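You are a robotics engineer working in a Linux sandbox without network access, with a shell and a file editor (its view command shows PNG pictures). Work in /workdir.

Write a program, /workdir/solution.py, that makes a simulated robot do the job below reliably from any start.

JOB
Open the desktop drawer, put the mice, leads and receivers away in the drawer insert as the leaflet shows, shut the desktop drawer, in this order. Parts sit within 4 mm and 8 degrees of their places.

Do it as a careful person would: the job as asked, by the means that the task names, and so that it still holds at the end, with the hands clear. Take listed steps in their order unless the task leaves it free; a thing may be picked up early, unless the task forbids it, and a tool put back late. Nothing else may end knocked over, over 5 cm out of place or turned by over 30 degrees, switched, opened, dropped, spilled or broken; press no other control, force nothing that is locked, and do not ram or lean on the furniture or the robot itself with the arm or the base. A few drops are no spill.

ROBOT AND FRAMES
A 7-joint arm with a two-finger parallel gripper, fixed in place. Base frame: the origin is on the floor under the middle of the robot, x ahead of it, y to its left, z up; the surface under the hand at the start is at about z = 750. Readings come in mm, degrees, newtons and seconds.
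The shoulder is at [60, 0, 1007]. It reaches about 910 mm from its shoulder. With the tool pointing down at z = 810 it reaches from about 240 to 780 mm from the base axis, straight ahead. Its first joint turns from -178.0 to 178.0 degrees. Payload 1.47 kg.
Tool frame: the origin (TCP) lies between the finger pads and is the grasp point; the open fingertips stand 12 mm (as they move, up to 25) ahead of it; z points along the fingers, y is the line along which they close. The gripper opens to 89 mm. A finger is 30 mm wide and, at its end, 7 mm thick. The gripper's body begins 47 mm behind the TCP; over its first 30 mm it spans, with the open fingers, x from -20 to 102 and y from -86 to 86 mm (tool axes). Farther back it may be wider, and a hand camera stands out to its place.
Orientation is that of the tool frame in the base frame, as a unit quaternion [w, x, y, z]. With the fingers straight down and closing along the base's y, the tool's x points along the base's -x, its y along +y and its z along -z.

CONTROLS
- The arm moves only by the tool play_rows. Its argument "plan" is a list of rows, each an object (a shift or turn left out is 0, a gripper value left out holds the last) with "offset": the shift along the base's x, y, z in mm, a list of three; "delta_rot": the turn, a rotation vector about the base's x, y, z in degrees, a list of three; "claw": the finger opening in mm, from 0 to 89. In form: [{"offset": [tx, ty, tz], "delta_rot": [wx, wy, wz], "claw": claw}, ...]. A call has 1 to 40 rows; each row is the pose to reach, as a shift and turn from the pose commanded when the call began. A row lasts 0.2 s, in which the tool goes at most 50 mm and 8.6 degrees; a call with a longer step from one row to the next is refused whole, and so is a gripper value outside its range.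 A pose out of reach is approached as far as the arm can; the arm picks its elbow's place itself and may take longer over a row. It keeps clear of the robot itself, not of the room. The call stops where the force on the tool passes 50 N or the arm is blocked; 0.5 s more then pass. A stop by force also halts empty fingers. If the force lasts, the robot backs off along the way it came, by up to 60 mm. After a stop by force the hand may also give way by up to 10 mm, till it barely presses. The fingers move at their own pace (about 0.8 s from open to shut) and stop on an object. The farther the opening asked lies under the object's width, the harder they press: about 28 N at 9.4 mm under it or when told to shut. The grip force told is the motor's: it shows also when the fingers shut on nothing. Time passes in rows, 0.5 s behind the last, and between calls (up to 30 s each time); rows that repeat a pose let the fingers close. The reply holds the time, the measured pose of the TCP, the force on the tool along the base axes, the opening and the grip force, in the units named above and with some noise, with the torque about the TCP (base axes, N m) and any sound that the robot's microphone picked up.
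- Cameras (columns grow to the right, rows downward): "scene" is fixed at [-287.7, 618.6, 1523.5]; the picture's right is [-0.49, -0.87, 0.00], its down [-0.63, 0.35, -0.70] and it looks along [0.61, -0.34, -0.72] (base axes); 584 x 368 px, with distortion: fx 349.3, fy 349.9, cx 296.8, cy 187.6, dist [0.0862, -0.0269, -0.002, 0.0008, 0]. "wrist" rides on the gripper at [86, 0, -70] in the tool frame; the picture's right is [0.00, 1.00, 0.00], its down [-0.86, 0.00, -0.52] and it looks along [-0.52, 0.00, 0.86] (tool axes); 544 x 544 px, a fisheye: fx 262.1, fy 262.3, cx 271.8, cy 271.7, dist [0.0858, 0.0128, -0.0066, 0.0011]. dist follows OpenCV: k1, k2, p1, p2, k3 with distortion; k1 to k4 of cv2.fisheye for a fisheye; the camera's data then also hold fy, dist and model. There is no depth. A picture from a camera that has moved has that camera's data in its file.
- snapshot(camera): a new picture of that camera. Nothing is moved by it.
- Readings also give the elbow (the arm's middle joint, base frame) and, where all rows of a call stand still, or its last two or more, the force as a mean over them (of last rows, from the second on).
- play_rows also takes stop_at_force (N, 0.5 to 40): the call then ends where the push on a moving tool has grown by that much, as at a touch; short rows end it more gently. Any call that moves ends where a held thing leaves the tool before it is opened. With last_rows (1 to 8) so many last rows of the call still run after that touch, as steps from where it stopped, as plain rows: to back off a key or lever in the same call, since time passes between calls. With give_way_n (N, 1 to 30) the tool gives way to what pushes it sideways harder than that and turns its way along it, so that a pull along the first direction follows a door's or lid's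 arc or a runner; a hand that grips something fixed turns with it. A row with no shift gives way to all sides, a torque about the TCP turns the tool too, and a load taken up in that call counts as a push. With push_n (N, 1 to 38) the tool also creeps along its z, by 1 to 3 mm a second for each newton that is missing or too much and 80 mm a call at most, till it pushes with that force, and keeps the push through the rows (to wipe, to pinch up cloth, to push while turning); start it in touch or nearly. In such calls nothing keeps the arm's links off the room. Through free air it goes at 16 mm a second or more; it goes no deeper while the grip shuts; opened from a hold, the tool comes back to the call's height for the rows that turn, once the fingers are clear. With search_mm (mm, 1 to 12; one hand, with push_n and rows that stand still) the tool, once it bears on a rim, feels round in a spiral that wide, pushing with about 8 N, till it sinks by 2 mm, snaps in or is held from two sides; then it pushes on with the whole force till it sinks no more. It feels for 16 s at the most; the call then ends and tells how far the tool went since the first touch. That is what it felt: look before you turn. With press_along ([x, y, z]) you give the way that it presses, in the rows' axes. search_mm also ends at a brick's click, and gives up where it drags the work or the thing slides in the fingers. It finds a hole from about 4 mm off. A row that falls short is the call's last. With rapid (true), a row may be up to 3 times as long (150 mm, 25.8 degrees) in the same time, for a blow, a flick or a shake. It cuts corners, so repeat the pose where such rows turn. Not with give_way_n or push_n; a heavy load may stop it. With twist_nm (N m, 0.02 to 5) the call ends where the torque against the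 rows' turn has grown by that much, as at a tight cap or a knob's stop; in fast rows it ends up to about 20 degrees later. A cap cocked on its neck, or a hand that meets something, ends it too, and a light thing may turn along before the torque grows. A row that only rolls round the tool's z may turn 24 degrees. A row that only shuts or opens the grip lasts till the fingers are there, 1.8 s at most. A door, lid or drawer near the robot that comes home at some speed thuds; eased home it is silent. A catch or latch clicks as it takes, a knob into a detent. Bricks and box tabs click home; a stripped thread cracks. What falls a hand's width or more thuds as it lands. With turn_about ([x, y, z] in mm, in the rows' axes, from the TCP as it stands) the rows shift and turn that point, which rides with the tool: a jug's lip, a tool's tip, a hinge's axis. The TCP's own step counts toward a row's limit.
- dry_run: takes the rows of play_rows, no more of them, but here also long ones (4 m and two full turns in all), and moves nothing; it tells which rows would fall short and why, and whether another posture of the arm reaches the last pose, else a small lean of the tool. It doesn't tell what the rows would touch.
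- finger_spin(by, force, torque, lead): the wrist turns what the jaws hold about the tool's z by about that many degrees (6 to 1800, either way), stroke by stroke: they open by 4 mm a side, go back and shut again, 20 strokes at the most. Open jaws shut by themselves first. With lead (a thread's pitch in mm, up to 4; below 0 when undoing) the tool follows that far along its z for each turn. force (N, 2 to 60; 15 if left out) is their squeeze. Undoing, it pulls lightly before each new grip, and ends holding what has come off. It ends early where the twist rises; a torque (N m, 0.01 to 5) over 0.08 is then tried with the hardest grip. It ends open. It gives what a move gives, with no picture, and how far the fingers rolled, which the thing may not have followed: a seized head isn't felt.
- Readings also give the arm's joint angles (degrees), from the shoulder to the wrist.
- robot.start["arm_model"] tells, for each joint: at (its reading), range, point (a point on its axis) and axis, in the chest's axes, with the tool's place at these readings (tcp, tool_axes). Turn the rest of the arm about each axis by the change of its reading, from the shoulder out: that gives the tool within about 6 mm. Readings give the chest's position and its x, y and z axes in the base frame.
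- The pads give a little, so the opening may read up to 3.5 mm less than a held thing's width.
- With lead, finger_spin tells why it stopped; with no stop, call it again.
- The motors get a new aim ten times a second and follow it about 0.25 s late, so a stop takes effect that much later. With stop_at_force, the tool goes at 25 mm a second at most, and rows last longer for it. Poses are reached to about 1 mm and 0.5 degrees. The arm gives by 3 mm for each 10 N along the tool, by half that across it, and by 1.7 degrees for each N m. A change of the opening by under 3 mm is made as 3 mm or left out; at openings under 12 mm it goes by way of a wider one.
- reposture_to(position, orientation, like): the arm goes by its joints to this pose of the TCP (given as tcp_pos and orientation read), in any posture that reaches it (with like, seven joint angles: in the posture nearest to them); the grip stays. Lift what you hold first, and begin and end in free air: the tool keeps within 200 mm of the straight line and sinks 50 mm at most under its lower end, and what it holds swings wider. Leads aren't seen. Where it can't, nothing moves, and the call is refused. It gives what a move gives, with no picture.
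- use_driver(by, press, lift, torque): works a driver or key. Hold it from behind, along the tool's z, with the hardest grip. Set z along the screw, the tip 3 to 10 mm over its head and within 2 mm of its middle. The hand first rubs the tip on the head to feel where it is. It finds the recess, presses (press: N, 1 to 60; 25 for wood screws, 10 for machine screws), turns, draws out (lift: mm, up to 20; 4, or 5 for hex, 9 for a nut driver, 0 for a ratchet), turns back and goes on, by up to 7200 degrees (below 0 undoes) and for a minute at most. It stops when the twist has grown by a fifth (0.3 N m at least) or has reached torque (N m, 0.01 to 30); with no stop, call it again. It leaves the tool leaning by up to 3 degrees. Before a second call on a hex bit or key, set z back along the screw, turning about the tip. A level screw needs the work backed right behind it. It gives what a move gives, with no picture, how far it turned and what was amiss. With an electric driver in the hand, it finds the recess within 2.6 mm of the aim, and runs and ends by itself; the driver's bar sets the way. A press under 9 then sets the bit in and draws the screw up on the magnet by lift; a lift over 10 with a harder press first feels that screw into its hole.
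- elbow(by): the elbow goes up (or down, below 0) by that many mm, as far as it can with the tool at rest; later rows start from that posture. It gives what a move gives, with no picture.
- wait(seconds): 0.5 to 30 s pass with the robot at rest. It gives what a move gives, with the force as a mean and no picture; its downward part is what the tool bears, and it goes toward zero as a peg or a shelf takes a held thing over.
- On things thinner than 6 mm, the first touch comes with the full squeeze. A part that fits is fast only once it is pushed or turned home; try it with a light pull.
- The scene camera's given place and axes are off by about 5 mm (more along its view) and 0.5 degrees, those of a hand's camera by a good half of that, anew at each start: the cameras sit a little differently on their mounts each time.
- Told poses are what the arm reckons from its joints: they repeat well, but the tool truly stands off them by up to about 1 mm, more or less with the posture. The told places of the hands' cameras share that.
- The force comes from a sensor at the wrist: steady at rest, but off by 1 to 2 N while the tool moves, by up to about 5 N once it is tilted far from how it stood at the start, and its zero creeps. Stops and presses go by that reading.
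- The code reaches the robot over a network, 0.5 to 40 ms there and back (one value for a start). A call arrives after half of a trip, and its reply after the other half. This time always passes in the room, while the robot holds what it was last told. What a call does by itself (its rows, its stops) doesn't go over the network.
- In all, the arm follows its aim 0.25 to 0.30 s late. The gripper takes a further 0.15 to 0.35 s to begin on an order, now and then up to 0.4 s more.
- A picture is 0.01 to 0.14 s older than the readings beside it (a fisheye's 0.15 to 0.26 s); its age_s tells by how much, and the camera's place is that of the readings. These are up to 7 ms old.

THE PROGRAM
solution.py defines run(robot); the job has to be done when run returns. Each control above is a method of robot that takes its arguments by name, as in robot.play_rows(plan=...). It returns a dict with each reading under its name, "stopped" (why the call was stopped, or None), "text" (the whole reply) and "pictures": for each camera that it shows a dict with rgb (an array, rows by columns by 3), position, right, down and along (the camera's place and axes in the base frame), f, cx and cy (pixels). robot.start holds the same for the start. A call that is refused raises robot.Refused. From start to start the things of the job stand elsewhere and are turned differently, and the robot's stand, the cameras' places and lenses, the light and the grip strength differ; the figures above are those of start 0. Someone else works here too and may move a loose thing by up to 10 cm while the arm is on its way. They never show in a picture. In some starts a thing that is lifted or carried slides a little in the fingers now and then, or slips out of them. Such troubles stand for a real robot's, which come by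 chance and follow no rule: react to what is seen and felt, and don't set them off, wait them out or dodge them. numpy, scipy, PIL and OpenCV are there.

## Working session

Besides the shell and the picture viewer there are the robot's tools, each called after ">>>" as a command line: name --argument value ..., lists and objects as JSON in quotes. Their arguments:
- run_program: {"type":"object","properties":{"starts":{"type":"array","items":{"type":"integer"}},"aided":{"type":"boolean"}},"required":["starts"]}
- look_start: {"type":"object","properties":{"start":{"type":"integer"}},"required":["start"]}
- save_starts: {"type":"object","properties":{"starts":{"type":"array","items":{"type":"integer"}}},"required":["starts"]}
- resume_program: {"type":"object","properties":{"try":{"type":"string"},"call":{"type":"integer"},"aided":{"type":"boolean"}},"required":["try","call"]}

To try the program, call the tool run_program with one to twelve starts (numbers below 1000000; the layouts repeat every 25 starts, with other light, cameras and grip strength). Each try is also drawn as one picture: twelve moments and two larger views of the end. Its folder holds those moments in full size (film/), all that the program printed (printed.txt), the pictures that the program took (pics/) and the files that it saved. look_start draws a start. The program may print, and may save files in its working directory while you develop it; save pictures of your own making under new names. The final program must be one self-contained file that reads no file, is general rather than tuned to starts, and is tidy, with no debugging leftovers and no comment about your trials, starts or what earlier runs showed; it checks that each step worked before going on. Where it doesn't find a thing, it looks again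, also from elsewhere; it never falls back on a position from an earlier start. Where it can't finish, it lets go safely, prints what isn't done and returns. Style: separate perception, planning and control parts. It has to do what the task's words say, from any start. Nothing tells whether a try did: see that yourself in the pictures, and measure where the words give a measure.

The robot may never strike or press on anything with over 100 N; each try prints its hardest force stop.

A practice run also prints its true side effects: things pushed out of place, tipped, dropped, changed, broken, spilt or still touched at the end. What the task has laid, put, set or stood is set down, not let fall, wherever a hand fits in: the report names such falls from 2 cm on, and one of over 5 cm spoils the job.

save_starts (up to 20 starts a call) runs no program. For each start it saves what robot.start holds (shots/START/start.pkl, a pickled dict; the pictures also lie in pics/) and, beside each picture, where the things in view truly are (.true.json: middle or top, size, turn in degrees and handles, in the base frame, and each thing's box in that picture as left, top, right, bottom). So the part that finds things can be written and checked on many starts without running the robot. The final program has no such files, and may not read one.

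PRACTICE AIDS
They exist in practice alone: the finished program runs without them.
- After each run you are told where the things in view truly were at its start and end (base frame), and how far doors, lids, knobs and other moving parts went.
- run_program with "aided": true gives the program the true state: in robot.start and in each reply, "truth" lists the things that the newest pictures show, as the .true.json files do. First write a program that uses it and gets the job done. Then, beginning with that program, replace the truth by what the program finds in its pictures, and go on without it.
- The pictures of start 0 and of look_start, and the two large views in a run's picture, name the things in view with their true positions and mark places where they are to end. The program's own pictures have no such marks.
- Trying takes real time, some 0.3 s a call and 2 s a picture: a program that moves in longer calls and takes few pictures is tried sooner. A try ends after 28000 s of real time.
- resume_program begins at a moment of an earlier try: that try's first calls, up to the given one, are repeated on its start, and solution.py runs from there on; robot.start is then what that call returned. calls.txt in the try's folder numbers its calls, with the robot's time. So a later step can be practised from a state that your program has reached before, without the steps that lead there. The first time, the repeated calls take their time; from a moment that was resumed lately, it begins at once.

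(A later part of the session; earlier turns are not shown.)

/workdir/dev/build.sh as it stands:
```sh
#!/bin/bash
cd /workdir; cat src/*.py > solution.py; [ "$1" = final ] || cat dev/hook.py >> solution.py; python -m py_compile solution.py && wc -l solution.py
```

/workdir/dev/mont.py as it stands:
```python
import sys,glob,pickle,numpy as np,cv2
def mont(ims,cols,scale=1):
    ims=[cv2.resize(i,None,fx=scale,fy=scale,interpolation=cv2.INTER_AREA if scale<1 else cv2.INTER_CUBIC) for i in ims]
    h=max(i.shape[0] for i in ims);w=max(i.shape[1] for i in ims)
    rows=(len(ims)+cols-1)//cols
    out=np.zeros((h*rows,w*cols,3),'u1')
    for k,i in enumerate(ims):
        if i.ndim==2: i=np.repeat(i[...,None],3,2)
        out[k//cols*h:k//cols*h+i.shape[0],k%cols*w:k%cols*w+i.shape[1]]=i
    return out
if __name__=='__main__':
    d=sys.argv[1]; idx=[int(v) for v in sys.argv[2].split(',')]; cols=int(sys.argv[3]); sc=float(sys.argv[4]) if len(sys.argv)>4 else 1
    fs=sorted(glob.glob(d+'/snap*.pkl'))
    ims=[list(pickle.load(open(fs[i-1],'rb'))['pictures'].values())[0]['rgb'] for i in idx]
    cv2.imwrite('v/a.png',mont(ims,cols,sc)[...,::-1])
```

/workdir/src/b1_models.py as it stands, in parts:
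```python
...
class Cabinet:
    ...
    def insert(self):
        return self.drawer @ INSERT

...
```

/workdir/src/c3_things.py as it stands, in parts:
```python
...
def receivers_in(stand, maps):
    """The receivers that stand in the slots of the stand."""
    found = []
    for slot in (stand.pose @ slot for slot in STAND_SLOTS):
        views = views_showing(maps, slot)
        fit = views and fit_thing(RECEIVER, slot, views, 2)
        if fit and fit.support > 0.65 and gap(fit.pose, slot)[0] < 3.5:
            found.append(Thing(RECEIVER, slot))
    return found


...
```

```bash
cd /workdir && cat src/f_skills.py src/g_job.py
```

```text
# ======================================================================================
# Control: looking round, handling things and working the drawer
# ======================================================================================

# Vantages, in the cabinet's frame: x, y, height, lean.
FRONT_VANTAGE = (0, -190, 300, 35)
DESK_VANTAGES = [(-320, -170, 290, 14), (0, -190, 290, 14), (320, -170, 290, 14)]
NEAR_VANTAGES = [(400, -110, 220, 20), (150, -230, 220, 22), (-150, -230, 220, 22), (-400, -110, 220, 20)]
NEAR_SHIFTS = [(0, 0, 0, 0), (70, -35, 0, 0), (-70, 45, -15, 4)]  # so that each search sees things anew
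TURNING_PLACE = (-60, -170, 240, 0)
DRAWER_VANTAGES = [(-120, -130, 190, 24), (120, -130, 190, 24)]
# Where a thing that doesn't go in is tried next: along the tool's x and y, in units of its play.
PROBES = [(0, 0), (1, 0), (-1, 0), (0, 1), (0, -1), (2, 0), (-2, 0),
          (1, 1), (-1, -1), (1, -1), (-1, 1), (3, 0), (-3, 0)]
ONTO_RIM = 9.0     # so far beside its place a thing surely comes down on the rim
MOST_SLIDE = 14.0  # a thing that hangs lower in the fingers by more than this is gripped anew


class Driver:
    """Takes the hand from one pose to another, round what is in the room."""

    def __init__(self, arm):
        self.arm = arm

    def go(self, world, goal, load=None):
        arm, swivel = self.arm, swivel_for(goal)
        fit = arm.swivel > 0.7 * swivel if swivel else abs(arm.swivel) < 20 and abs(arm.twist) < 80
        if not (fit or load):
            self.change_posture(world, swivel, load)
        elif not (swivel or past_mast(arm.aim)):
            arm.keep_elbow_up()
        try:
            self.follow_route(world, goal, load)
        except FellShort:
            self.change_posture(world, swivel, load)
            self.follow_route(world, goal, load)

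    def change_posture(self, world, swivel, load):
        """Give the arm a fresh posture, high in front of the cabinet, where it has room for that."""
        pose = vantage(world.cabinet, *TURNING_PLACE)
        try:
            self.follow_route(world, pose, load)
        except FellShort:
            self.arm.move(raised(self.arm.aim, max(pose[2, 3] - 50 - self.arm.aim[2, 3], 0)))
        self.arm.reposture(pose, swivel)

    def follow_route(self, world, goal, load):
        arm, room = self.arm, Room(world)
        legs = room.route(arm.aim, goal, arm.roll, arm.opening, load)
        if legs is None:
            raise Trouble("there is no free way")
        arm.travel(legs[:-1])
        if room.is_free(legs[-1], 7, arm.opening, load):
            arm.move(goal, step=40)
        else:
            arm.creep(goal)


class Lookout:
    """Takes the hand's camera to where it can see, and keeps what is known up to date."""

    def __init__(self, arm, cameras):
        self.arm, self.cameras, self.driver = arm, cameras, Driver(arm)
        self.shifts = itertools.cycle(NEAR_SHIFTS)

    def views_from(self, world, vantages):
        poses = [vantage(world.cabinet, *numbers) for numbers in vantages]
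        if gap(self.arm.pose, poses[-1])[0] < gap(self.arm.pose, poses[0])[0]:
            poses.reverse()
        views = []
        for pose in poses:
            self.driver.go(world, pose)
            self.arm.open_to(FULL_OPENING)
            views.append(self.cameras.wrist())
        return views

    def leaflet_guesses(self):
        """Where the leaflet may stand: as the fixed camera shows it, then as the hand's does."""
        yield guess_leaflet(self.cameras.scene())
        for heading in (0, 45, 90, -45, -90):
            self.arm.reposture(turn(z=heading) @ shift(400, 0, DESK_HEIGHT + 400) @ pointing_down(0, 60))
            yield guess_leaflet(self.cameras.wrist())

    def find_cabinet(self):
        """Find the cabinet, read its leaflet and look over the desk. Gives the world."""
        for leaflet, match in self.leaflet_guesses():
            if match < 0.6:
                continue
            world = World(Cabinet(leaflet @ inverse(LEAFLET_FOOT), leaflet), [])
            self.arm.reposture(vantage(world.cabinet, *FRONT_VANTAGE))
            views = self.views_from(world, [FRONT_VANTAGE]) + self.views_from(world, DESK_VANTAGES)
            views = self.cameras.calibrate(views)
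            leaflet = fit_leaflet(leaflet, views[:1])
            if leaflet is None:
                continue
            pose = fit_cabinet(leaflet @ inverse(LEAFLET_FOOT), views)
            mice = read_leaflet(leaflet, views[0])
            if pose is not None and mice:
                world = World(Cabinet(pose, leaflet), places_for(mice))
                self.survey(world, views)
                return world
        raise Trouble("the cabinet and its leaflet are not to be seen")

    def survey(self, world, views=()):
        """Find all things anew, from further vantages too if any are missing."""
        def take_in(desk_views, drawer_views, thorough):
            desk.extend(SurfaceMap(view, cabinet.pose, DESK_STRIP, "desk", cabinet.boxes())
                        for view in desk_views)
            insert.extend(SurfaceMap(view, cabinet.insert, INSERT_RANGES, "insert", cabinet.blinds())
                          for view in drawer_views + desk_views if cabinet.is_open)
            take_stock(world, desk, insert, thorough)

        drawer_views = self.check_drawer(world) if world.cabinet.is_open else []
        cabinet, desk, insert = world.cabinet, [], []
        take_in(views or self.views_from(world, DESK_VANTAGES), drawer_views, thorough=False)
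        has_run_in = drawer_views and not cabinet.is_open  # it has to be pulled out before a search
        if world.missing() and not has_run_in:
            take_in(self.views_from(world, np.add(NEAR_VANTAGES, next(self.shifts))), [], thorough=True)
        if world.missing():  # then a close look may have been wrong
            world.refuted.clear()

    def check_drawer(self, world):
        """See whether the drawer is still open, and what still sits in its insert. Gives the views."""
        views = self.views_from(world, DRAWER_VANTAGES)
        world.cabinet = locate_drawer(world, views)
        for place in world.places if world.cabinet.is_open else ():
            place.filled = place.stowed and self.is_seated(world, place, views)
        return views

    @staticmethod
    def is_seated(world, place, views):
        kind, pose = place.kind, world.pose_of(place)
        fit = fit_thing(kind, pose, views, 3, "insert", [world.cabinet.front_box()])
        distance, angle = gap(fit.pose, pose)
        square = angle < (20 if kind is RECEIVER else 6)  # a receiver's slot leaves it no play
        return (fit.support > 0.4 and distance < (4 if place.filled else 3) and square
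                and has_marks(kind, fit.pose, views))

    def look_at(self, world, thing):
        """Measure the thing and its neighbours from nearby, as far as they aren't hidden."""
        view = self.cameras.wrist()
        near = [other for other in world.loose if other.on_desk and gap(other.pose, thing.pose)[0] < 150]
        for other in [other for other in near if other is not thing] + [thing]:
            fit = self.measure(world, other, view, 5 if other in near else 1.5)
            if fit.support > 0.4 and fit.seen > 0.3:
                world.correct(other, fit.pose)
            elif other is thing and fit.seen > 0.3:
                world.refuted.append(thing)
                raise Trouble(f"the {thing.kind.name} is no longer where it was")
        if thing.kind is LEAD and plug_depth(thing.pose, view, world.cabinet.boxes()) > 1.6:
            thing.kind = LEAD_ON_BACK

    def check_unmoved(self, world, thing):
        """Make sure that the thing is between the open fingers, as far as it shows."""
        fit = self.measure(world, thing, self.cameras.wrist(), 2)
        distance, angle = gap(fit.pose, thing.pose)
        if fit.seen > 0.6 and (fit.support < 0.25 or distance > 5 or 8 < angle < 172):
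            raise Trouble(f"the {thing.kind.name} has moved")

    @staticmethod
    def measure(world, thing, view, error):
        blinds = world.cabinet.walls() + [other.box for other in world.without(thing).things()]
        return fit_thing(thing.kind, thing.pose, [view], error, "desk" if thing.on_desk else "insert", blinds)


class Handler:
    """Takes things, carries them and sets them down, and moves the drawer."""

    def __init__(self, arm, lookout):
        self.arm, self.lookout, self.driver = arm, lookout, Driver(arm)

    def carry_out(self, world, transfer):
        """Do the transfer. False if a close look shows that it has to be planned anew."""
        thing, place = transfer.thing, transfer.place
        transfer = self.reach_for(world, transfer)
        if transfer is None:
            return False
        hold = self.take(world, transfer)
        rest = world.without(thing)
        try:
            if place:
                self.put_into(rest, transfer, hold)
            else:
                self.put_on_desk(rest, transfer)
        except Trouble:
            if self.arm.holds_something and thing.on_desk:
                self.put_on_desk(rest, replace(transfer, goal=thing.pose))
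            raise
        world.cabinet, world.loose = rest.cabinet, rest.loose + world.moved(thing, transfer.goal)
        if place:
            if not self.lookout.is_seated(rest, place, [self.lookout.cameras.wrist()]):
                raise Trouble(f"the {thing.kind.name} doesn't sit in its place")
            world.loose, place.filled = rest.loose, True
        return True

    def reach_for(self, world, transfer):
        """Bring the hand over the thing and look at it. Gives the transfer, amended if need be."""
        thing, kind, looked = transfer.thing, transfer.thing.kind, False
        for _ in range(5):
            empty, loaded = Room(world.without(thing)).ways(thing.pose @ transfer.grip.approach, transfer)
            if not (empty and loaded):
                grips = [transfer.grip] if kind.standing else None
                transfer = plan_transfer(world, thing, transfer.goal, transfer.place, grips)
                if transfer is None:
                    break
                continue
            hover = raised(empty[-1], LOOK_HEIGHT)
            self.arm.open_to(transfer.grip.opening)
            if looked and max(gap(self.arm.pose, hover)) < 12:
                self.arm.move(hover)
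                return transfer
            self.driver.go(world, hover)
            if thing not in world.astray():
                self.lookout.look_at(world, thing)
            if thing.kind is not kind:
                break
            looked = True
        return None

    def take(self, world, transfer):
        """Grip the thing and lift it. Gives the tool's pose in its frame."""
        arm, thing, grip = self.arm, transfer.thing, transfer.grip
        tool = thing.pose @ grip.approach
        empty, loaded = Room(world.without(thing)).ways(tool, transfer)
        arm.creep(*empty[:0:-1])
        if arm.feel(tool, 8, 5) and gap(arm.pose, tool)[0] > 5:
            raise Trouble("the hand has met something")
        if thing.on_desk and thing.kind in (*MICE, LEAD, STAND):
            self.lookout.check_unmoved(world, thing)
        off_x, _, off_z = apply(inverse(tool), arm.pose[:3, 3])
        if not arm.shut_on(None if thing.kind.standing or thing in world.astray() else grip.width):
            raise Trouble(f"the fingers have missed the {thing.kind.name}")
        arm.creep(*loaded[1:], raised(loaded[-1], 15))
        arm.move(raised(loaded[-1], CARRY_HEIGHT))
        return grip.hold @ shift(off_x, 0, off_z)

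    def put_on_desk(self, world, transfer):
        arm, grip, kind = self.arm, transfer.grip, transfer.thing.kind
        tool = transfer.goal @ grip.hold
        empty, loaded = (way or [tool] for way in Room(world).ways(tool, transfer))
        self.driver.go(world, raised(loaded[-1], CARRY_HEIGHT), grip.load(kind))
        arm.creep(*loaded[:0:-1])
        if len(loaded) > 1 or not arm.feel(raised(tool, 12), 3, 5):
            arm.feel(raised(tool, -15), 3, 1.5)
        self.let_go(grip.opening, [arm.aim @ inverse(tool) @ pose for pose in empty[1:]])

    def put_into(self, world, transfer, hold):
        """Lower the load into its place. If it doesn't sink, feel how low it hangs and look again."""
        arm, place, kind = self.arm, transfer.place, transfer.thing.kind
        on_place = inverse(world.pose_of(place)) @ transfer.goal
        hover = raised(transfer.goal @ hold, place.depth + HOVER)
        bouncy = kind is RECEIVER  # it is kept low, where a fall would be short
        for pose in way_round_front(world.cabinet, arm.pose, hover) * bouncy + [hover]:
            self.driver.go(world, pose, transfer.grip.load(kind))
        for probes in kind.probes:
            view = self.lookout.cameras.wrist()
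            seen = fit_held(kind, arm.pose, hold, view)
            world.cabinet = locate_pockets(world, view, kind.box(arm.pose @ inverse(seen)))
            tool = world.pose_of(place) @ on_place @ seen
            if Room(world).clearance(raised(tool, 3), transfer.grip.width + 10) < 0:
                break
            place.stowed = True
            if self.feel_in(tool, place, probes):
                self.let_go(transfer.grip.width + 10)
                return
            over_rim = shift(*world.cabinet.insert[:3, 0] * ONTO_RIM) @ tool
            slid = self.lower(over_rim, arm.pose[2, 3] - tool[2, 3] + place.depth + 2) - place.depth
            arm.move(raised(arm.aim, HOVER), raised(tool, slid + place.depth + HOVER))
            if not -4 < slid < MOST_SLIDE:
                break
            hold = raised(hold, seen[2, 3] + slid - hold[2, 3])
        raise Trouble(f"the {kind.name} doesn't go into its place")

    def feel_in(self, tool, place, probes):
        """Lower the load into its place, a little aside each time that it meets the rim."""
        kind, start = place.kind, place.depth + MOST_SLIDE
        for x, y in PROBES[:probes]:
            aim = shift(*(tool[:3, 0] * x + tool[:3, 1] * y) * (1, 1, 0) * kind.play) @ tool
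            left = self.lower(aim, start)
            if left < kind.sunk:
                return True
            start = max(left, place.depth) + 3
        return False

    def lower(self, aim, start):
        """Feel down to the aim from this height over it. Gives the height at which the hand stops."""
        arm = self.arm
        arm.move(raised(arm.aim, max(aim[2, 3] + start - arm.aim[2, 3], 0)), raised(aim, start))
        arm.feel(raised(aim, -3), 3, 1.5)
        return arm.pose[2, 3] - aim[2, 3]

    def let_go(self, opening, way=()):
        self.arm.open_to(min(max(opening, self.arm.opening + 8), FULL_OPENING))
        self.arm.creep(*way)
        self.arm.move(raised(self.arm.aim, LOOK_HEIGHT))

    def drag(self, world, drag):
        """Lay the fingertips on a thing, and draw it along."""
        arm = self.arm
        self.driver.go(world, raised(drag.tool, LOOK_HEIGHT))
        arm.open_to(drag.opening)
        if not arm.feel(raised(drag.tool, 12), 3, 5):
            arm.feel(raised(drag.tool, -6), 3, 1.5)
            arm.wipe(drag.way, 3)
        arm.move(raised(arm.aim, LOOK_HEIGHT))

    def free_hand(self, world):
        """Set down what the fingers hold, and lift them clear."""
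        arm = self.arm
        with contextlib.suppress(Trouble):
            if arm.holds_something:
                arm.feel(raised(arm.pose, DESK_HEIGHT - arm.pose[2, 3]), 4, 4)
        with contextlib.suppress(Trouble):
            arm.open_to(min(arm.opening + 10, FULL_OPENING))
            if world and arm.pose[2, 3] < DESK_HEIGHT + CABINET_TOP + 40:
                way, _ = Room(World(world.cabinet, [])).way_out(arm.aim, arm.opening)
                way = way or [arm.aim]
                arm.creep(*way[1:], raised(way[-1], LOOK_HEIGHT))

    def move_drawer(self, world, opened):
        """Pull or push the drawer by its handle; at either end, gently up to its stop."""
        arm, start = self.arm, world.cabinet.opened
        tool = handle_grip(world.cabinet)
        arm.open_to(HANDLE_THICKNESS + 20)
        self.driver.go(world, tool @ shift(z=-60))
        arm.creep(tool)
        if not arm.shut_on(HANDLE_THICKNESS):
            raise Trouble("the fingers have missed the handle")
        taken, outward = arm.pose, -world.cabinet.pose[:3, 1]
        to_stop, way = opened in (0, DRAWER_TRAVEL), opened - start
        slack = np.copysign(10, way) * to_stop
        try:
            stopped = (arm.feel(shift(*outward * (way - slack)) @ taken, 9, 5)
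                       or to_stop and arm.feel(shift(*outward * (way + slack)) @ taken, 9, 1.5))
        finally:
            moved = (arm.pose[:3, 3] - taken[:3, 3]) @ outward
            world.cabinet = replace(world.cabinet, opened=start + moved)
        arm.open_to(HANDLE_THICKNESS + 20)
        arm.move(arm.aim @ shift(z=-60))
        if stopped != to_stop or abs(moved - way) > 6:
            raise Trouble("the drawer hasn't gone to where it should")
        world.cabinet = replace(world.cabinet, opened=opened)


# ======================================================================================
# The job
# ======================================================================================

MOST_STEPS = 110
MOST_TROUBLES = 30
MOST_IN_A_ROW = 9  # of troubles
AJAR = 60.0        # to here the drawer goes back when something is too close to it to be gripped


class Job:
    """Chooses each step by what is known, and looks at everything anew after a trouble."""

    def __init__(self, robot):
        self.arm = Arm(robot)
        self.lookout = Lookout(self.arm, Cameras(robot, self.arm))
        self.handler = Handler(self.arm, self.lookout)
        self.world = None
        self.just_surveyed = False
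        self.in_a_row = 0       # troubles since the last step that went well
        self.last_resorts = itertools.cycle(itertools.permutations((self.drag, self.unpack_neighbour)))
        self.stand_home = None  # where the stand has to go back to

    def do(self):
        troubles = 0
        for _ in range(MOST_STEPS):
            try:
                if self.in_a_row and self.world and not self.just_surveyed:
                    self.survey()
                step = self.next_step()
                if step is None:
                    return
                step()
                self.in_a_row = 0
            except (Trouble, ValueError, cv2.error) as trouble:  # a fit may break down on an odd picture
                troubles, self.in_a_row, self.just_surveyed = troubles + 1, self.in_a_row + 1, False
                self.handler.free_hand(self.world)
                enough = troubles == MOST_TROUBLES or self.in_a_row == MOST_IN_A_ROW
                print(f"{'Giving up' if enough else 'Looking again'}, as {trouble}.")
                if enough:
                    return

    def next_step(self):
        world = self.world
        if world is None:
            return self.find_cabinet
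        if world.astray():
            return self.rescue
        if not all(place.filled for place in world.places):
            return self.stow_next if world.cabinet.is_open else self.open_drawer
        if world.cabinet.opened != 0:
            return self.shut_drawer
        return None if self.stand_home is None else self.return_stand

    def find_cabinet(self):
        self.world = self.lookout.find_cabinet()
        self.just_surveyed = True

    def survey(self):
        self.lookout.survey(self.world)
        self.just_surveyed = True

    def carry_out(self, transfer):
        """Do the transfer, and see how a thing that had fallen has come to lie."""
        self.just_surveyed, thing = False, transfer.thing
        had_fallen = thing.kind.standing or thing in self.world.astray()
        if self.handler.carry_out(self.world, transfer) and had_fallen:
            self.survey()

    def move_drawer(self, opened):
        self.just_surveyed = False
        self.handler.move_drawer(self.world, opened)

    def park(self, things):
        transfer = plan_making_room(self.world, things)
        if transfer:
            for stand in self.world.all_loose(STAND):
                if self.stand_home is None and stand.box.distance(transfer.thing.middle) < 15:
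                    self.stand_home = stand.pose
            self.carry_out(transfer)
        return bool(transfer)

    def draw_drawer_back(self, things):
        world = self.world
        outside = [thing for thing in things if not world.cabinet.contains(thing.middle)]
        helps = world.cabinet.is_open and bool(plan_making_room(world.with_drawer_at(AJAR), outside))
        if helps:
            self.move_drawer(AJAR)
            self.survey()
        return helps

    def drag(self, things):
        plans = (plan_drag(self.world, thing) for thing in self.world.movable()
                 if thing in things and thing.kind is not STAND)
        drag = next(filter(None, plans), None)
        if drag:
            self.handler.drag(self.world, drag)
            self.survey()
        return bool(drag)

    def unpack_neighbour(self, things):
        place = place_to_empty(self.world, things)
        if place:
            self.world.unpack(place)
        return bool(place)

    def make_room(self, things):
        """Lay one of the things where it can be gripped well, or bring that a step nearer."""
        means = [self.park, self.draw_drawer_back, *next(self.last_resorts)]
        if self.in_a_row % 3 == 2 and not things[0].on_desk:  # gripping it where it lies has failed
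            means.insert(0, self.drag)
        if not any(attempt(things) for attempt in means):
            raise Trouble(f"there is no room to grip the {things[0].kind.name}")

    def rescue(self):
        self.make_room(self.world.astray())

    def open_drawer(self):
        """Take one thing out of the drawer's way or, once it is seen to be clear, open the drawer."""
        world = self.world
        if world.cabinet.opened == 0 and world.missing():
            raise Trouble(f"a {world.missing()[0].name} is not to be seen")
        things = in_the_way(world)
        if any(blocks_drawer(world.cabinet, thing) for thing in things):
            self.make_room(things)
            return
        if self.park(things):
            return
        if not self.just_surveyed:
            self.survey()
            return
        self.move_drawer(DRAWER_TRAVEL)
        if world.missing():
            self.survey()
        else:
            self.lookout.check_drawer(world)

    def stow_next(self):
        world = self.world
        kind = next(kind for kind in STOWING_ORDER if world.empty_places(kind))
        things = world.all_loose(kind)
        if not things:
            raise Trouble(f"a {kind.name} is not to be seen")
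        transfer = cheapest(plan_stowing(world, thing) for thing in things)
        if transfer:
            self.carry_out(transfer)
        else:
            self.make_room(things)

    def shut_drawer(self):
        world = self.world
        if not world.cabinet.is_open:
            self.move_drawer(DRAWER_TRAVEL)
        self.lookout.check_drawer(world)
        if not (world.cabinet.is_open and all(place.filled for place in world.places)):
            raise Trouble("not everything is seen to sit in its place")
        self.move_drawer(0)

    def return_stand(self):
        for stand in self.world.all_loose(STAND):
            home = self.stand_home
            if gap(stand.pose, home)[1] > 90:
                home = home @ END_FOR_END
            distance, angle = gap(stand.pose, home)
            if distance < 15 and angle < 10:
                self.stand_home = None
                return
            transfer = plan_transfer(self.world, stand, home)
            if transfer:
                self.carry_out(transfer)
                self.survey()
                return
        raise Trouble("the stand can't be put back")

    def withdraw(self):
        if self.world:
            with contextlib.suppress(Trouble):
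                Driver(self.arm).go(self.world, vantage(self.world.cabinet, *FRONT_VANTAGE))

    def left_undone(self):
        if self.world is None:
            return ["the whole job"]
        undone = [f"putting away a {place.kind.name}" for place in self.world.places if not place.filled]
        if self.world.cabinet.opened != 0:
            undone.append("shutting the drawer")
        if self.stand_home is not None:
            undone.append("putting the receiver stand back")
        return undone


def run(robot):
    job = Job(robot)
    job.do()
    job.withdraw()
    undone = job.left_undone()
    print(f"Not done: {', '.join(undone)}." if undone else "Everything is put away and the drawer is shut.")
```

```bash
cd /workdir && sed -i 's/fit.support > 0.65 and gap(fit.pose, slot)\[0\] < 3.5:/fit.support > 0.65 and gap(fit.pose, slot)[0] < 8:/' src/c3_things.py && grep -n "gap(fit.pose, slot)" src/c3_things.py && sed -n 225,342p src/b1_models.py && dev/build.sh && time python -u dev/smoke.py 031_start124 24 | tail -5
```

```text
268:        if fit and fit.support > 0.65 and gap(fit.pose, slot)[0] < 8:
    def handle_boxes(self):
        return [Box(x, y, (50, 60), self.drawer)
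                for x, y in (((-53, 53), (-36, -26)), ((-53, -43), (-26, 0)), ((43, 53), (-26, 0)))]

    def tray_boxes(self):
        return [Box(x, y, (0, 39), self.drawer)
                for x, y in (((-248, -239), (18, 181)), ((239, 248), (18, 181)), ((-248, 248), (173, 181)))]

    def insert_box(self):
        return Box((-239, 239), (18, 173), (0, 27), self.drawer)

    def blinds(self):
        """What may hide a part of the insert."""
        return self.carcass_boxes() + [self.front_box()]

    def walls(self):
        """All of it but the insert."""
        return self.blinds() + self.handle_boxes() + self.tray_boxes()

    def boxes(self):
        return self.walls() + [self.insert_box()]


@dataclass(eq=False)
class Place:
    kind: Kind
    local: np.ndarray  # in the insert's frame
    stowed: bool = False  # the hand has lowered a thing into it
    filled: bool = False  # and that was still there at the last look

    @property
    def depth(self):
        return -self.local[2, 3]


@dataclass
class World:
    """What is known: the cabinet, the places in its insert, and the things that are not in one."""

    cabinet: Cabinet
    places: list
    loose: list = field(default_factory=list)
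    maps: list = field(default_factory=list)     # of the desk
    refuted: list = field(default_factory=list)  # things as a close look has shown them not to be

    def pose_of(self, place):
        return self.cabinet.insert @ place.local

    def empty_places(self, kind):
        return [place for place in self.places if place.kind is kind and not place.filled]

    def all_loose(self, kind):
        return [thing for thing in self.loose if thing.kind.name == kind.name]

    def missing(self):
        """The kinds of which fewer things are known than places are empty."""
        return [kind for kind in STOWING_ORDER if len(self.all_loose(kind)) < len(self.empty_places(kind))]

    def things(self):
        return self.loose + [Thing(p.kind, self.pose_of(p)) for p in self.places if p.filled]

    def riders(self, thing):
        """The receivers that move along with the thing, if that is their stand."""
        slots = [thing.pose @ slot for slot in STAND_SLOTS if thing.kind is STAND]
        return [other for other in self.loose
                if other.kind is RECEIVER and any(gap(other.pose, slot)[0] < 5 for slot in slots)]

    def movable(self):
        """The loose things, apart from those that ride on the stand."""
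        riders = [rider for thing in self.loose for rider in self.riders(thing)]
        return [thing for thing in self.loose if thing not in riders]

    def astray(self):
        """The loose things that lie in the drawer, or on or against something."""
        return [thing for thing in self.movable() if not thing.on_desk]

    def without(self, thing):
        gone = [thing, *self.riders(thing)]
        return replace(self, loose=[other for other in self.loose if other not in gone])

    def with_only(self, *things):
        return replace(self, places=[], loose=list(things))

    def with_drawer_at(self, opened):
        return replace(self, cabinet=replace(self.cabinet, opened=opened))

    def moved(self, thing, pose):
        """The thing, and after it its riders, as they would be with the thing at this pose."""
        move = pose @ inverse(thing.pose)
        return [Thing(part.kind, move @ part.pose) for part in (thing, *self.riders(thing))]

    def learn(self, found):
        """Take the things found, clearest first, as the loose ones: no more than there can be."""
        self.loose = []
        for thing in found:
            places = [place for place in self.places if place.kind.name == thing.kind.name]
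            most = sum(not place.filled for place in places) if places else 1
            if len(self.all_loose(thing.kind)) < most and not any(map(thing.is_like, self.refuted)):
                self.loose.append(thing)

    def unpack(self, place):
        """Take what sits in the place as a loose thing."""
        place.stowed = place.filled = False
        self.loose.append(Thing(place.kind, self.pose_of(place)))

    def correct(self, thing, pose):
        for part, moved in zip([thing, *self.riders(thing)], self.moved(thing, pose)):
            part.pose = moved.pose

    def is_bare(self, points):
        return np.any([surface.shows_bare(points) for surface in self.maps], axis=0).all()


def places_for(mice):
    """The insert's places, for these kinds of mice from left to right."""
    return ([Place(kind, pocket) for kind, pocket in zip(mice, MOUSE_POCKETS)]
            + [Place(LEAD, pocket) for pocket in LEAD_POCKETS]
            + [Place(RECEIVER, slot) for slot in RECEIVER_SLOTS])
2555 solution.py
#112 Looking again, as the white mouse doesn't sit in its place.
SMOKE OK
real	1m47.020s
user	1m11.223s
sys	0m0.684s
```

```bash
cd /workdir && dev/build.sh final && cp solution.py dev/final_v3.py && cp -r src dev/src_bak8 && awk 'length>110' solution.py | wc -l; grep -n -i "hook\|debug\|truth\|trial\|start [0-9]\|open(\|pickle\|imwrite\|\.save" solution.py | head; python -m pyflakes solution.py 2>&1 | head; sed -n 1,30p solution.py
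```

```text
2450 solution.py
0
393:    def is_open(self):
python3.13: No module named pyflakes
"""Open a desktop drawer, put mice, leads and receivers into its insert, and shut it.

The parts are geometry, models of the things, perception, planning, control and the job.
Units are mm, degrees and newtons. A pose is a 4x4 matrix, in the robot's base frame unless
its name says otherwise.
"""
import contextlib
import functools
import itertools
from dataclasses import dataclass, field, replace

import cv2
import numpy as np
from scipy import ndimage, optimize
from scipy.spatial.transform import Rotation

# ======================================================================================
# Geometry
# ======================================================================================

IDENTITY = np.eye(4)


def shift(x=0.0, y=0.0, z=0.0):
    pose = np.eye(4)
    pose[:3, 3] = x, y, z
    return pose


def displacement(vector):
```

>>> run_program --starts '[612,613,614,615,616,617,618,619,620,621,622,623]' --aided false

```text
start 612: the program ran to its end; ended at 665 s after 308 calls; force stops 0; side effects: none; picture: runs/054_start612/film.png
truly, at the start (base frame, mm): desktop drawer middle [603.0, 419.0, 780.0], slid to 0.0 (shut 0.0, open 165.0); white travel mouse middle [87.0, 565.0, 766.0], turned 157.0 degrees; white travel mouse middle [307.0, 326.0, 766.0], turned 96.0 degrees; black travel mouse middle [587.0, -27.0, 766.0], turned 110.0 degrees; black travel mouse middle [687.0, 86.0, 766.0], turned 56.0 degrees; tied lead middle [462.0, 232.0, 758.0], turned 46.0 degrees; white receiver middle [197.0, 417.0, 775.0], turned -28.0 degrees; tied lead middle [559.0, 237.0, 758.0], turned -14.0 degrees; white receiver middle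 [236.0, 397.0, 775.0], turned -28.0 degrees; leaflet middle [646.0, 462.0, 971.0], turned -45.0 degrees; receiver stand middle [217.0, 407.0, 760.0], turned -28.0 degrees
truly, at the end (base frame, mm): desktop drawer middle [603.0, 419.0, 780.0], slid to -0.0 (shut 0.0, open 165.0); leaflet middle [646.0, 462.0, 971.0], turned -45.0 degrees; receiver stand middle [217.0, 407.0, 760.0], turned -28.0 degrees
truly, parts that move: desktop drawer slides from 0 (shut) to 165 (open) mm: 0 at the start, 0 to 165 on the way, -0 at the end
Looking again, as the black mouse is no longer where it was.
Everything is put away and the drawer is shut.

start 613: the program ran to its end; ended at 572 s after 279 calls; force stops 0; side effects: none; picture: runs/054_start613/film.png
truly, at the start (base frame, mm): desktop drawer middle [723.0, -80.0, 780.0], slid to 0.0 (shut 0.0, open 165.0); white travel mouse middle [692.0, 265.0, 766.0], turned -118.0 degrees; white travel mouse middle [529.0, 4.0, 766.0], turned -65.0 degrees; black travel mouse middle [505.0, -331.0, 766.0], turned 119.0 degrees; black travel mouse middle [503.0, -477.0, 766.0], turned 88.0 degrees; tied lead middle [391.0, -222.0, 758.0], turned -52.0 degrees; white receiver middle [418.0, 89.0, 775.0], turned -109.0 degrees; tied lead middle [457.0, -147.0, 758.0], turned -76.0 degrees; white receiver middle [404.0, 48.0, 775.0], turned -109.0 degrees; receiver stand middle [411.0, 68.0, 760.0], turned -109.0 degrees
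truly, at the end (base frame, mm): desktop drawer middle [723.0, -80.0, 780.0], slid to 0.0 (shut 0.0, open 165.0); leaflet middle [784.0, -80.0, 971.0], turned -90.0 degrees; receiver stand middle [411.0, 68.0, 760.0], turned -110.0 degrees
truly, parts that move: desktop drawer slides from 0 (shut) to 165 (open) mm: 0 at the start, 0 to 165 on the way, 0 at the end
Everything is put away and the drawer is shut.

start 614: the program ran to its end; ended at 1029 s after 451 calls; force stops 0; side effects: none; picture: runs/054_start614/film.png
truly, at the start (base frame, mm): desktop drawer middle [673.0, -80.0, 780.0], slid to 0.0 (shut 0.0, open 165.0); white travel mouse middle [513.0, 287.0, 766.0], turned 158.0 degrees; white travel mouse middle [436.0, 36.0, 766.0], turned 102.0 degrees; black travel mouse middle [514.0, -60.0, 766.0], turned 74.0 degrees; black travel mouse middle [573.0, -419.0, 766.0], turned 122.0 degrees; tied lead middle [360.0, -496.0, 758.0], turned 89.0 degrees; white receiver middle [311.0, 196.0, 775.0], turned -95.0 degrees; tied lead middle [539.0, -315.0, 758.0], turned 72.0 degrees; white receiver middle [307.0, 152.0, 775.0], turned -95.0 degrees; leaflet middle [734.0, -80.0, 971.0], turned -90.0 degrees
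truly, at the end (base frame, mm): desktop drawer middle [673.0, -80.0, 780.0], slid to 0.0 (shut 0.0, open 165.0); leaflet middle [734.0, -80.0, 971.0], turned -90.0 degrees; receiver stand middle [309.0, 174.0, 760.0], turned -95.0 degrees
truly, parts that move: desktop drawer slides from 0 (shut) to 165 (open) mm: 0 at the start, 0 to 165 on the way, 0 at the end
Looking again, as the white mouse has moved.
Looking again, as the thing slipped out of the fingers.
Looking again, as the thing slipped out of the fingers.
Looking again, as the thing slipped out of the fingers.
Looking again, as the thing slipped out of the fingers.
Looking again, as the thing slipped out of the fingers.
Looking again, as the thing slipped out of the fingers.
Everything is put away and the drawer is shut.

start 615: the program ran to its end; ended at 596 s after 282 calls; force stops 0; side effects: none; picture: runs/054_start615/film.png
truly, at the start (base frame, mm): desktop drawer middle [723.0, -130.0, 780.0], slid to 0.0 (shut 0.0, open 165.0); white travel mouse middle [586.0, 116.0, 766.0], turned 112.0 degrees; white travel mouse middle [545.0, 284.0, 766.0], turned -108.0 degrees; black travel mouse middle [575.0, -222.0, 766.0], turned 66.0 degrees; black travel mouse middle [415.0, -426.0, 766.0], turned 26.0 degrees; tied lead middle [568.0, -29.0, 758.0], turned 172.0 degrees; white receiver middle [389.0, 141.0, 775.0], turned -123.0 degrees; tied lead middle [406.0, -101.0, 758.0], turned 67.0 degrees; white receiver middle [365.0, 104.0, 775.0], turned -123.0 degrees; receiver stand middle [377.0, 122.0, 760.0], turned -123.0 degrees; leaflet middle [784.0, -135.0, 971.0], turned -88.0 degrees
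truly, at the end (base frame, mm): desktop drawer middle [723.0, -130.0, 780.0], slid to 0.0 (shut 0.0, open 165.0); leaflet middle [784.0, -135.0, 971.0], turned -88.0 degrees; receiver stand middle [377.0, 122.0, 760.0], turned -122.0 degrees
truly, parts that move: desktop drawer slides from 0 (shut) to 165 (open) mm: 0 at the start, 0 to 165 on the way, 0 at the end
Everything is put away and the drawer is shut.

start 616: the program ran to its end; ended at 523 s after 239 calls; force stops 0; side effects: none; picture: runs/054_start616/film.png
truly, at the start (base frame, mm): desktop drawer middle [497.0, 525.0, 780.0], slid to 0.0 (shut 0.0, open 165.0); white travel mouse middle [184.0, 704.0, 766.0], turned 144.0 degrees; white travel mouse middle [4.0, 711.0, 766.0], turned 141.0 degrees; black travel mouse middle [425.0, 370.0, 766.0], turned -159.0 degrees; black travel mouse middle [617.0, 53.0, 766.0], turned -4.0 degrees; tied lead middle [373.0, 253.0, 758.0], turned 106.0 degrees; white receiver middle [193.0, 429.0, 775.0], turned -55.0 degrees; tied lead middle [645.0, 228.0, 758.0], turned -9.0 degrees; white receiver middle [219.0, 393.0, 775.0], turned -55.0 degrees; leaflet middle [540.0, 568.0, 971.0], turned -45.0 degrees; receiver stand middle [206.0, 411.0, 760.0], turned -55.0 degrees
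truly, at the end (base frame, mm): desktop drawer middle [497.0, 525.0, 780.0], slid to -0.0 (shut 0.0, open 165.0); receiver stand middle [206.0, 410.0, 760.0], turned -55.0 degrees; leaflet middle [540.0, 568.0, 971.0], turned -45.0 degrees
truly, parts that move: desktop drawer slides from 0 (shut) to 165 (open) mm: 0 at the start, 0 to 165 on the way, -0 at the end
Everything is put away and the drawer is shut.

start 617: the program ran to its end; ended at 789 s after 375 calls; force stops 0; side effects: none; picture: runs/054_start617/film.png
truly, at the start (base frame, mm): desktop drawer middle [567.0, 454.0, 780.0], slid to 0.0 (shut 0.0, open 165.0); white travel mouse middle [322.0, 353.0, 766.0], turned -164.0 degrees; white travel mouse middle [281.0, 575.0, 766.0], turned 169.0 degrees; black travel mouse middle [559.0, 64.0, 766.0], turned 13.0 degrees; black travel mouse middle [590.0, 227.0, 766.0], turned -148.0 degrees; tied lead middle [460.0, 210.0, 758.0], turned 60.0 degrees; white receiver middle [145.0, 376.0, 775.0], turned -32.0 degrees; tied lead middle [505.0, 330.0, 758.0], turned 12.0 degrees; white receiver middle [183.0, 353.0, 775.0], turned -32.0 degrees; receiver stand middle [164.0, 365.0, 760.0], turned -32.0 degrees
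truly, at the end (base frame, mm): desktop drawer middle [567.0, 454.0, 780.0], slid to -0.0 (shut 0.0, open 165.0); leaflet middle [625.0, 482.0, 971.0], turned -46.0 degrees; receiver stand middle [164.0, 365.0, 760.0], turned -32.0 degrees
truly, parts that move: desktop drawer slides from 0 (shut) to 165 (open) mm: 0 at the start, 0 to 165 on the way, -0 at the end
Looking again, as the lead doesn't sit in its place.
Everything is put away and the drawer is shut.

start 618: the program ran to its end; ended at 545 s after 262 calls; force stops 0; side effects: none; picture: runs/054_start618/film.png
truly, at the start (base frame, mm): desktop drawer middle [490.0, -462.0, 780.0], slid to 0.0 (shut 0.0, open 165.0); white travel mouse middle [649.0, 34.0, 766.0], turned -138.0 degrees; white travel mouse middle [391.0, -255.0, 766.0], turned 50.0 degrees; black travel mouse middle [116.0, -372.0, 766.0], turned -175.0 degrees; black travel mouse middle [99.0, -648.0, 766.0], turned 81.0 degrees; tied lead middle [230.0, -448.0, 758.0], turned -142.0 degrees; white receiver middle [416.0, -94.0, 775.0], turned -123.0 degrees; tied lead middle [311.0, -384.0, 758.0], turned 139.0 degrees; white receiver middle [391.0, -131.0, 775.0], turned -123.0 degrees; receiver stand middle [404.0, -113.0, 760.0], turned -123.0 degrees
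truly, at the end (base frame, mm): desktop drawer middle [490.0, -462.0, 780.0], slid to 0.0 (shut 0.0, open 165.0); leaflet middle [547.0, -496.0, 971.0], turned -135.0 degrees; receiver stand middle [404.0, -113.0, 760.0], turned -123.0 degrees
truly, parts that move: desktop drawer slides from 0 (shut) to 165 (open) mm: 0 at the start, 0 to 165 on the way, 0 at the end
Everything is put away and the drawer is shut.

start 619: the program ran to its end; ended at 929 s after 422 calls; force stops 0; side effects: none; picture: runs/054_start619/film.png
truly, at the start (base frame, mm): desktop drawer middle [638.0, 454.0, 780.0], slid to 0.0 (shut 0.0, open 165.0); white travel mouse middle [182.0, 561.0, 766.0], turned 153.0 degrees; white travel mouse middle [178.0, 405.0, 766.0], turned 33.0 degrees; black travel mouse middle [541.0, 270.0, 766.0], turned 120.0 degrees; black travel mouse middle [604.0, 122.0, 766.0], turned -5.0 degrees; tied lead middle [458.0, 352.0, 758.0], turned 75.0 degrees; white receiver middle [314.0, 464.0, 775.0], turned -67.0 degrees; tied lead middle [758.0, -63.0, 758.0], turned -138.0 degrees; white receiver middle [331.0, 423.0, 775.0], turned -67.0 degrees; receiver stand middle [322.0, 443.0, 760.0], turned -67.0 degrees; leaflet middle [680.0, 505.0, 971.0], turned -45.0 degrees
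truly, at the end (base frame, mm): desktop drawer middle [638.0, 454.0, 780.0], slid to -0.0 (shut 0.0, open 165.0); leaflet middle [680.0, 505.0, 971.0], turned -45.0 degrees; receiver stand middle [322.0, 445.0, 760.0], turned -67.0 degrees
truly, parts that move: desktop drawer slides from 0 (shut) to 165 (open) mm: 0 at the start, 0 to 165 on the way, -0 at the end
Looking again, as the thing slipped out of the fingers.
Looking again, as the receiver doesn't go into its place.
Looking again, as the receiver stand is no longer where it was.
Everything is put away and the drawer is shut.

start 620: the program ran to its end; ended at 626 s after 304 calls; force stops 0; side effects: none; picture: runs/054_start620/film.png
truly, at the start (base frame, mm): desktop drawer middle [497.0, 525.0, 780.0], slid to 0.0 (shut 0.0, open 165.0); white travel mouse middle [17.0, 518.0, 766.0], turned -70.0 degrees; white travel mouse middle [149.0, 693.0, 766.0], turned -113.0 degrees; black travel mouse middle [581.0, 13.0, 766.0], turned -75.0 degrees; black travel mouse middle [765.0, 198.0, 766.0], turned 139.0 degrees; tied lead middle [441.0, 327.0, 758.0], turned 92.0 degrees; white receiver middle [164.0, 527.0, 775.0], turned -55.0 degrees; tied lead middle [578.0, 266.0, 758.0], turned 13.0 degrees; white receiver middle [189.0, 491.0, 775.0], turned -55.0 degrees; receiver stand middle [176.0, 509.0, 760.0], turned -55.0 degrees; leaflet middle [523.0, 577.0, 971.0], turned -45.0 degrees
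truly, at the end (base frame, mm): desktop drawer middle [497.0, 525.0, 780.0], slid to 0.0 (shut 0.0, open 165.0); leaflet middle [523.0, 577.0, 971.0], turned -45.0 degrees; receiver stand middle [176.0, 510.0, 760.0], turned -55.0 degrees
truly, parts that move: desktop drawer slides from 0 (shut) to 165 (open) mm: 0 at the start, 0 to 165 on the way, 0 at the end; large binder clip handle turns from 0 (shut) to 32 (open) degrees: -0 at the start, -0 to -0 on the way, -0 at the end
Everything is put away and the drawer is shut.

start 621: the program ran to its end; ended at 1239 s after 522 calls; force stops 0; side effects: none; picture: runs/054_start621/film.png
truly, at the start (base frame, mm): desktop drawer middle [426.0, 596.0, 780.0], slid to 0.0 (shut 0.0, open 165.0); white travel mouse middle [163.0, 645.0, 766.0], turned 6.0 degrees; white travel mouse middle [230.0, 424.0, 766.0], turned -87.0 degrees; black travel mouse middle [498.0, 305.0, 766.0], turned 173.0 degrees; black travel mouse middle [567.0, 14.0, 766.0], turned -98.0 degrees; tied lead middle [687.0, 235.0, 758.0], turned -7.0 degrees; white receiver middle [-4.0, 571.0, 775.0], turned -64.0 degrees; tied lead middle [307.0, 235.0, 758.0], turned 177.0 degrees; white receiver middle [16.0, 532.0, 775.0], turned -64.0 degrees; receiver stand middle [6.0, 552.0, 760.0], turned -64.0 degrees
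truly, at the end (base frame, mm): desktop drawer middle [426.0, 596.0, 780.0], slid to 0.0 (shut 0.0, open 165.0); leaflet middle [469.0, 639.0, 971.0], turned -45.0 degrees; receiver stand middle [5.0, 551.0, 760.0], turned -64.0 degrees
truly, parts that move: desktop drawer slides from 0 (shut) to 165 (open) mm: 0 at the start, 0 to 165 on the way, 0 at the end; large binder clip handle turns from 0 (shut) to 32 (open) degrees: -0 at the start, -0 to -0 on the way, -0 at the end
Looking again, as the thing slipped out of the fingers.
Looking again, as the thing slipped out of the fingers.
Looking again, as the thing slipped out of the fingers.
Everything is put away and the drawer is shut.

start 622: the program ran to its end; ended at 1108 s after 503 calls; force stops 0; side effects: none; picture: runs/054_start622/film.png
truly, at the start (base frame, mm): desktop drawer middle [673.0, 20.0, 780.0], slid to 0.0 (shut 0.0, open 165.0); white travel mouse middle [312.0, 84.0, 766.0], turned -76.0 degrees; white travel mouse middle [639.0, 454.0, 766.0], turned -123.0 degrees; black travel mouse middle [510.0, -20.0, 766.0], turned 32.0 degrees; black travel mouse middle [347.0, -348.0, 766.0], turned -24.0 degrees; tied lead middle [500.0, 113.0, 758.0], turned 100.0 degrees; white receiver middle [383.0, 330.0, 775.0], turned -110.0 degrees; tied lead middle [334.0, -34.0, 758.0], turned 94.0 degrees; white receiver middle [367.0, 289.0, 775.0], turned -110.0 degrees; leaflet middle [736.0, 33.0, 971.0], turned -90.0 degrees
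truly, at the end (base frame, mm): desktop drawer middle [673.0, 20.0, 780.0], slid to 0.0 (shut 0.0, open 165.0); leaflet middle [736.0, 33.0, 971.0], turned -90.0 degrees; receiver stand middle [375.0, 310.0, 760.0], turned -111.0 degrees
truly, parts that move: desktop drawer slides from 0 (shut) to 165 (open) mm: 0 at the start, 0 to 165 on the way, 0 at the end
Looking again, as the thing slipped out of the fingers.
Looking again, as the thing slipped out of the fingers.
Looking again, as the thing slipped out of the fingers.
Looking again, as the thing slipped out of the fingers.
Everything is put away and the drawer is shut.

start 623: the program ran to its end; ended at 556 s after 263 calls; force stops 0; side effects: none; picture: runs/054_start623/film.png
truly, at the start (base frame, mm): desktop drawer middle [567.0, 454.0, 780.0], slid to 0.0 (shut 0.0, open 165.0); white travel mouse middle [63.0, 520.0, 766.0], turned 63.0 degrees; white travel mouse middle [279.0, 524.0, 766.0], turned 102.0 degrees; black travel mouse middle [680.0, -72.0, 766.0], turned -62.0 degrees; black travel mouse middle [535.0, 229.0, 766.0], turned -132.0 degrees; tied lead middle [424.0, 352.0, 758.0], turned 39.0 degrees; white receiver middle [173.0, 320.0, 775.0], turned -20.0 degrees; tied lead middle [519.0, 30.0, 758.0], turned 13.0 degrees; white receiver middle [215.0, 304.0, 775.0], turned -20.0 degrees; receiver stand middle [194.0, 312.0, 760.0], turned -20.0 degrees; leaflet middle [601.0, 504.0, 971.0], turned -44.0 degrees
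truly, at the end (base frame, mm): desktop drawer middle [567.0, 454.0, 780.0], slid to 0.0 (shut 0.0, open 165.0); leaflet middle [601.0, 504.0, 971.0], turned -44.0 degrees; receiver stand middle [194.0, 312.0, 760.0], turned -21.0 degrees
truly, parts that move: desktop drawer slides from 0 (shut) to 165 (open) mm: 0 at the start, 0 to 165 on the way, 0 at the end
Everything is put away and the drawer is shut.
```

```bash
cd /workdir && cat dev/pm.py && cat dev/ver.py && cat dev/mkresume.py && ls runs/054_start612 && ls runs/054_start612/pics | tail -5 && tail -25 runs/054_start612/calls.txt | cut -c1-150
```

```text
# pm.py run n1,n2,... cols scale [crop]: montage of a try's own pictures
import sys,cv2,numpy as np
sys.path.insert(0,'/workdir/dev')
from mont import mont
run=sys.argv[1];ims=[]
for n in sys.argv[2].split(','):
    im=cv2.imread('/workdir/runs/%s/pics/%03d_wrist.png'%(run,int(n)))
    if len(sys.argv)>5:
        l,t,r,b=map(int,sys.argv[5].split(','));im=im[t:b,l:r].copy()
    cv2.putText(im,n,(3,14),0,0.5,(0,255,255),1);ims.append(im)
cv2.imwrite('/workdir/v/a.png',mont(ims,int(sys.argv[3]),float(sys.argv[4])))
# ver.py run...: true errors of the parts at the last drawer check (aided runs)
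from rec import *
for run in sys.argv[1:]:
  for d in sorted(glob.glob('/workdir/runs/%s*'%run)):
    fs=sorted(glob.glob(d+'/p[0-9]*.pkl')); last=[]
    for f in fs[::-1]:
        r=pickle.load(open(f,'rb'))
        if 'check_drawer' in r['who']: last.append(r)
        if len(last)==2: break
    T={}
    for r in last:
        for t in r['truth'] or []: T[(t['name'],tuple(np.round(t['centre'],-1)))]=t
    dr=[t for t in T.values() if t['name']=='desktop drawer']
    cab=Cabinet(*last[0]['state']['cab']); out=[]
    ins=[t for t in T.values() if 'insert' in t['name']]
    I=cab.insert
    if ins: I=shift(*ins[0]['centre'][:2],777)@turn(z=bearing(I[:3,0])+(wrap(ins[0]['yaw']-bearing(I[:3,0]))+45)%90-45)
    for p in places_for([WHITE_MOUSE]*2+[BLACK_MOUSE]*2):
        P=I@p.local@shift(z=p.kind.size[2]/2)
        c=[t for t in T.values() if NM.get(t['name']) is p.kind]
        if not c: out.append('none');continue
        t=min(c,key=lambda t:np.linalg.norm(t['centre']-P[:3,3])); e=apply(inverse(P),t['centre']); a=wrap(t['yaw']-bearing(P[:3,0]))
        out.append('%s %.1f z%.1f %.0f°'%(p.kind.name[0],np.hypot(*e[:2]),e[2],a))
    print(os.path.basename(d),'ins' if ins else 'est',' | '.join(out))
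# mkresume.py run pic [extra.py]: solution.py that goes on with the world as logged at that picture
import sys,pickle,subprocess
run,n=sys.argv[1],int(sys.argv[2])
subprocess.run('/workdir/dev/build.sh')
r=pickle.load(open('/workdir/runs/%s/p%03d.pkl'%(run,n),'rb'));s=r['state']
code='''
def _restore(job):
    K={k.name:k for k in (*STOWING_ORDER,STAND)};K.update({k.name+str(i):k for i,k in enumerate((*FALLEN,LEAD_ON_BACK))})
    W=World(Cabinet(np.array(%r),np.array(%r),%r),places_for([WHITE_MOUSE]*2+[BLACK_MOUSE]*2),[Thing(K[k],np.array(p)) for k,p in %r])
    for p,f in zip(W.places,%r): p.filled=p.stowed=f
    job.in_a_row=1;job.world=W;job.lookout.cameras.mount=np.array(%r)
_ji2=Job.__init__
def _j2(self,robot):
    if 'wrist' not in robot.start.get('pictures',{}): robot.start['pictures']=robot.snapshot(camera='wrist')['pictures']
    _ji2(self,robot);_restore(self)
Job.__init__=_j2
'''%(s['cab'][0].tolist(),s['cab'][1].tolist(),float(s['cab'][2]),[(k,p.tolist()) for k,p in s['loose']],[bool(f) for f in s['filled']],r['mount'].tolist())
open('/workdir/solution.py','a').write(code+(open(sys.argv[3]).read() if len(sys.argv)>3 else ''))
print('resume at call',r['call']-1,r['who'])
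calls.txt
film
film.png
pics
printed.txt
solution.py
330_wrist.png
335_wrist.json
335_wrist.png
338_wrist.json
338_wrist.png
284 609.0 s play_rows
285 610.9 s play_rows
286 613.5 s play_rows
287 616.7 s play_rows
288 618.2 s play_rows
289 620.0 s play_rows
290 620.1 s snapshot
291 623.1 s play_rows
292 624.7 s play_rows
293 626.8 s play_rows
294 626.9 s snapshot
295 629.3 s play_rows
296 630.9 s play_rows
297 630.9 s snapshot
298 633.7 s play_rows
299 638.1 s play_rows
300 639.7 s play_rows
301 642.9 s play_rows
302 644.6 s play_rows
303 651.6 s play_rows
304 654.0 s play_rows
305 655.8 s play_rows
306 657.5 s play_rows
307 663.1 s play_rows
308 664.7 s play_rows
```

```bash
cd /workdir && cat > dev/lastpics.py <<'EOF'
# lastpics.py prefix from to: the last two pictures of each try
import sys,glob,cv2,os
sys.path.insert(0,'/workdir/dev')
from mont import mont
ims=[]
for d in sorted(glob.glob('/workdir/runs/%s*'%sys.argv[1]))[int(sys.argv[2]):int(sys.argv[3])]:
    for f in sorted(glob.glob(d+'/pics/*_wrist.png'))[-2:]:
        im=cv2.imread(f)[120:400,40:504].copy()
        cv2.putText(im,os.path.basename(d)[-3:],(3,14),0,0.5,(0,255,255),1);ims.append(im)
cv2.imwrite('/workdir/v/%s.png'%sys.argv[4],mont(ims,4,1.0))
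EOF
python dev/lastpics.py 054 0 6 l1; python dev/lastpics.py 054 6 12 l2
```

```text
(no output)
```

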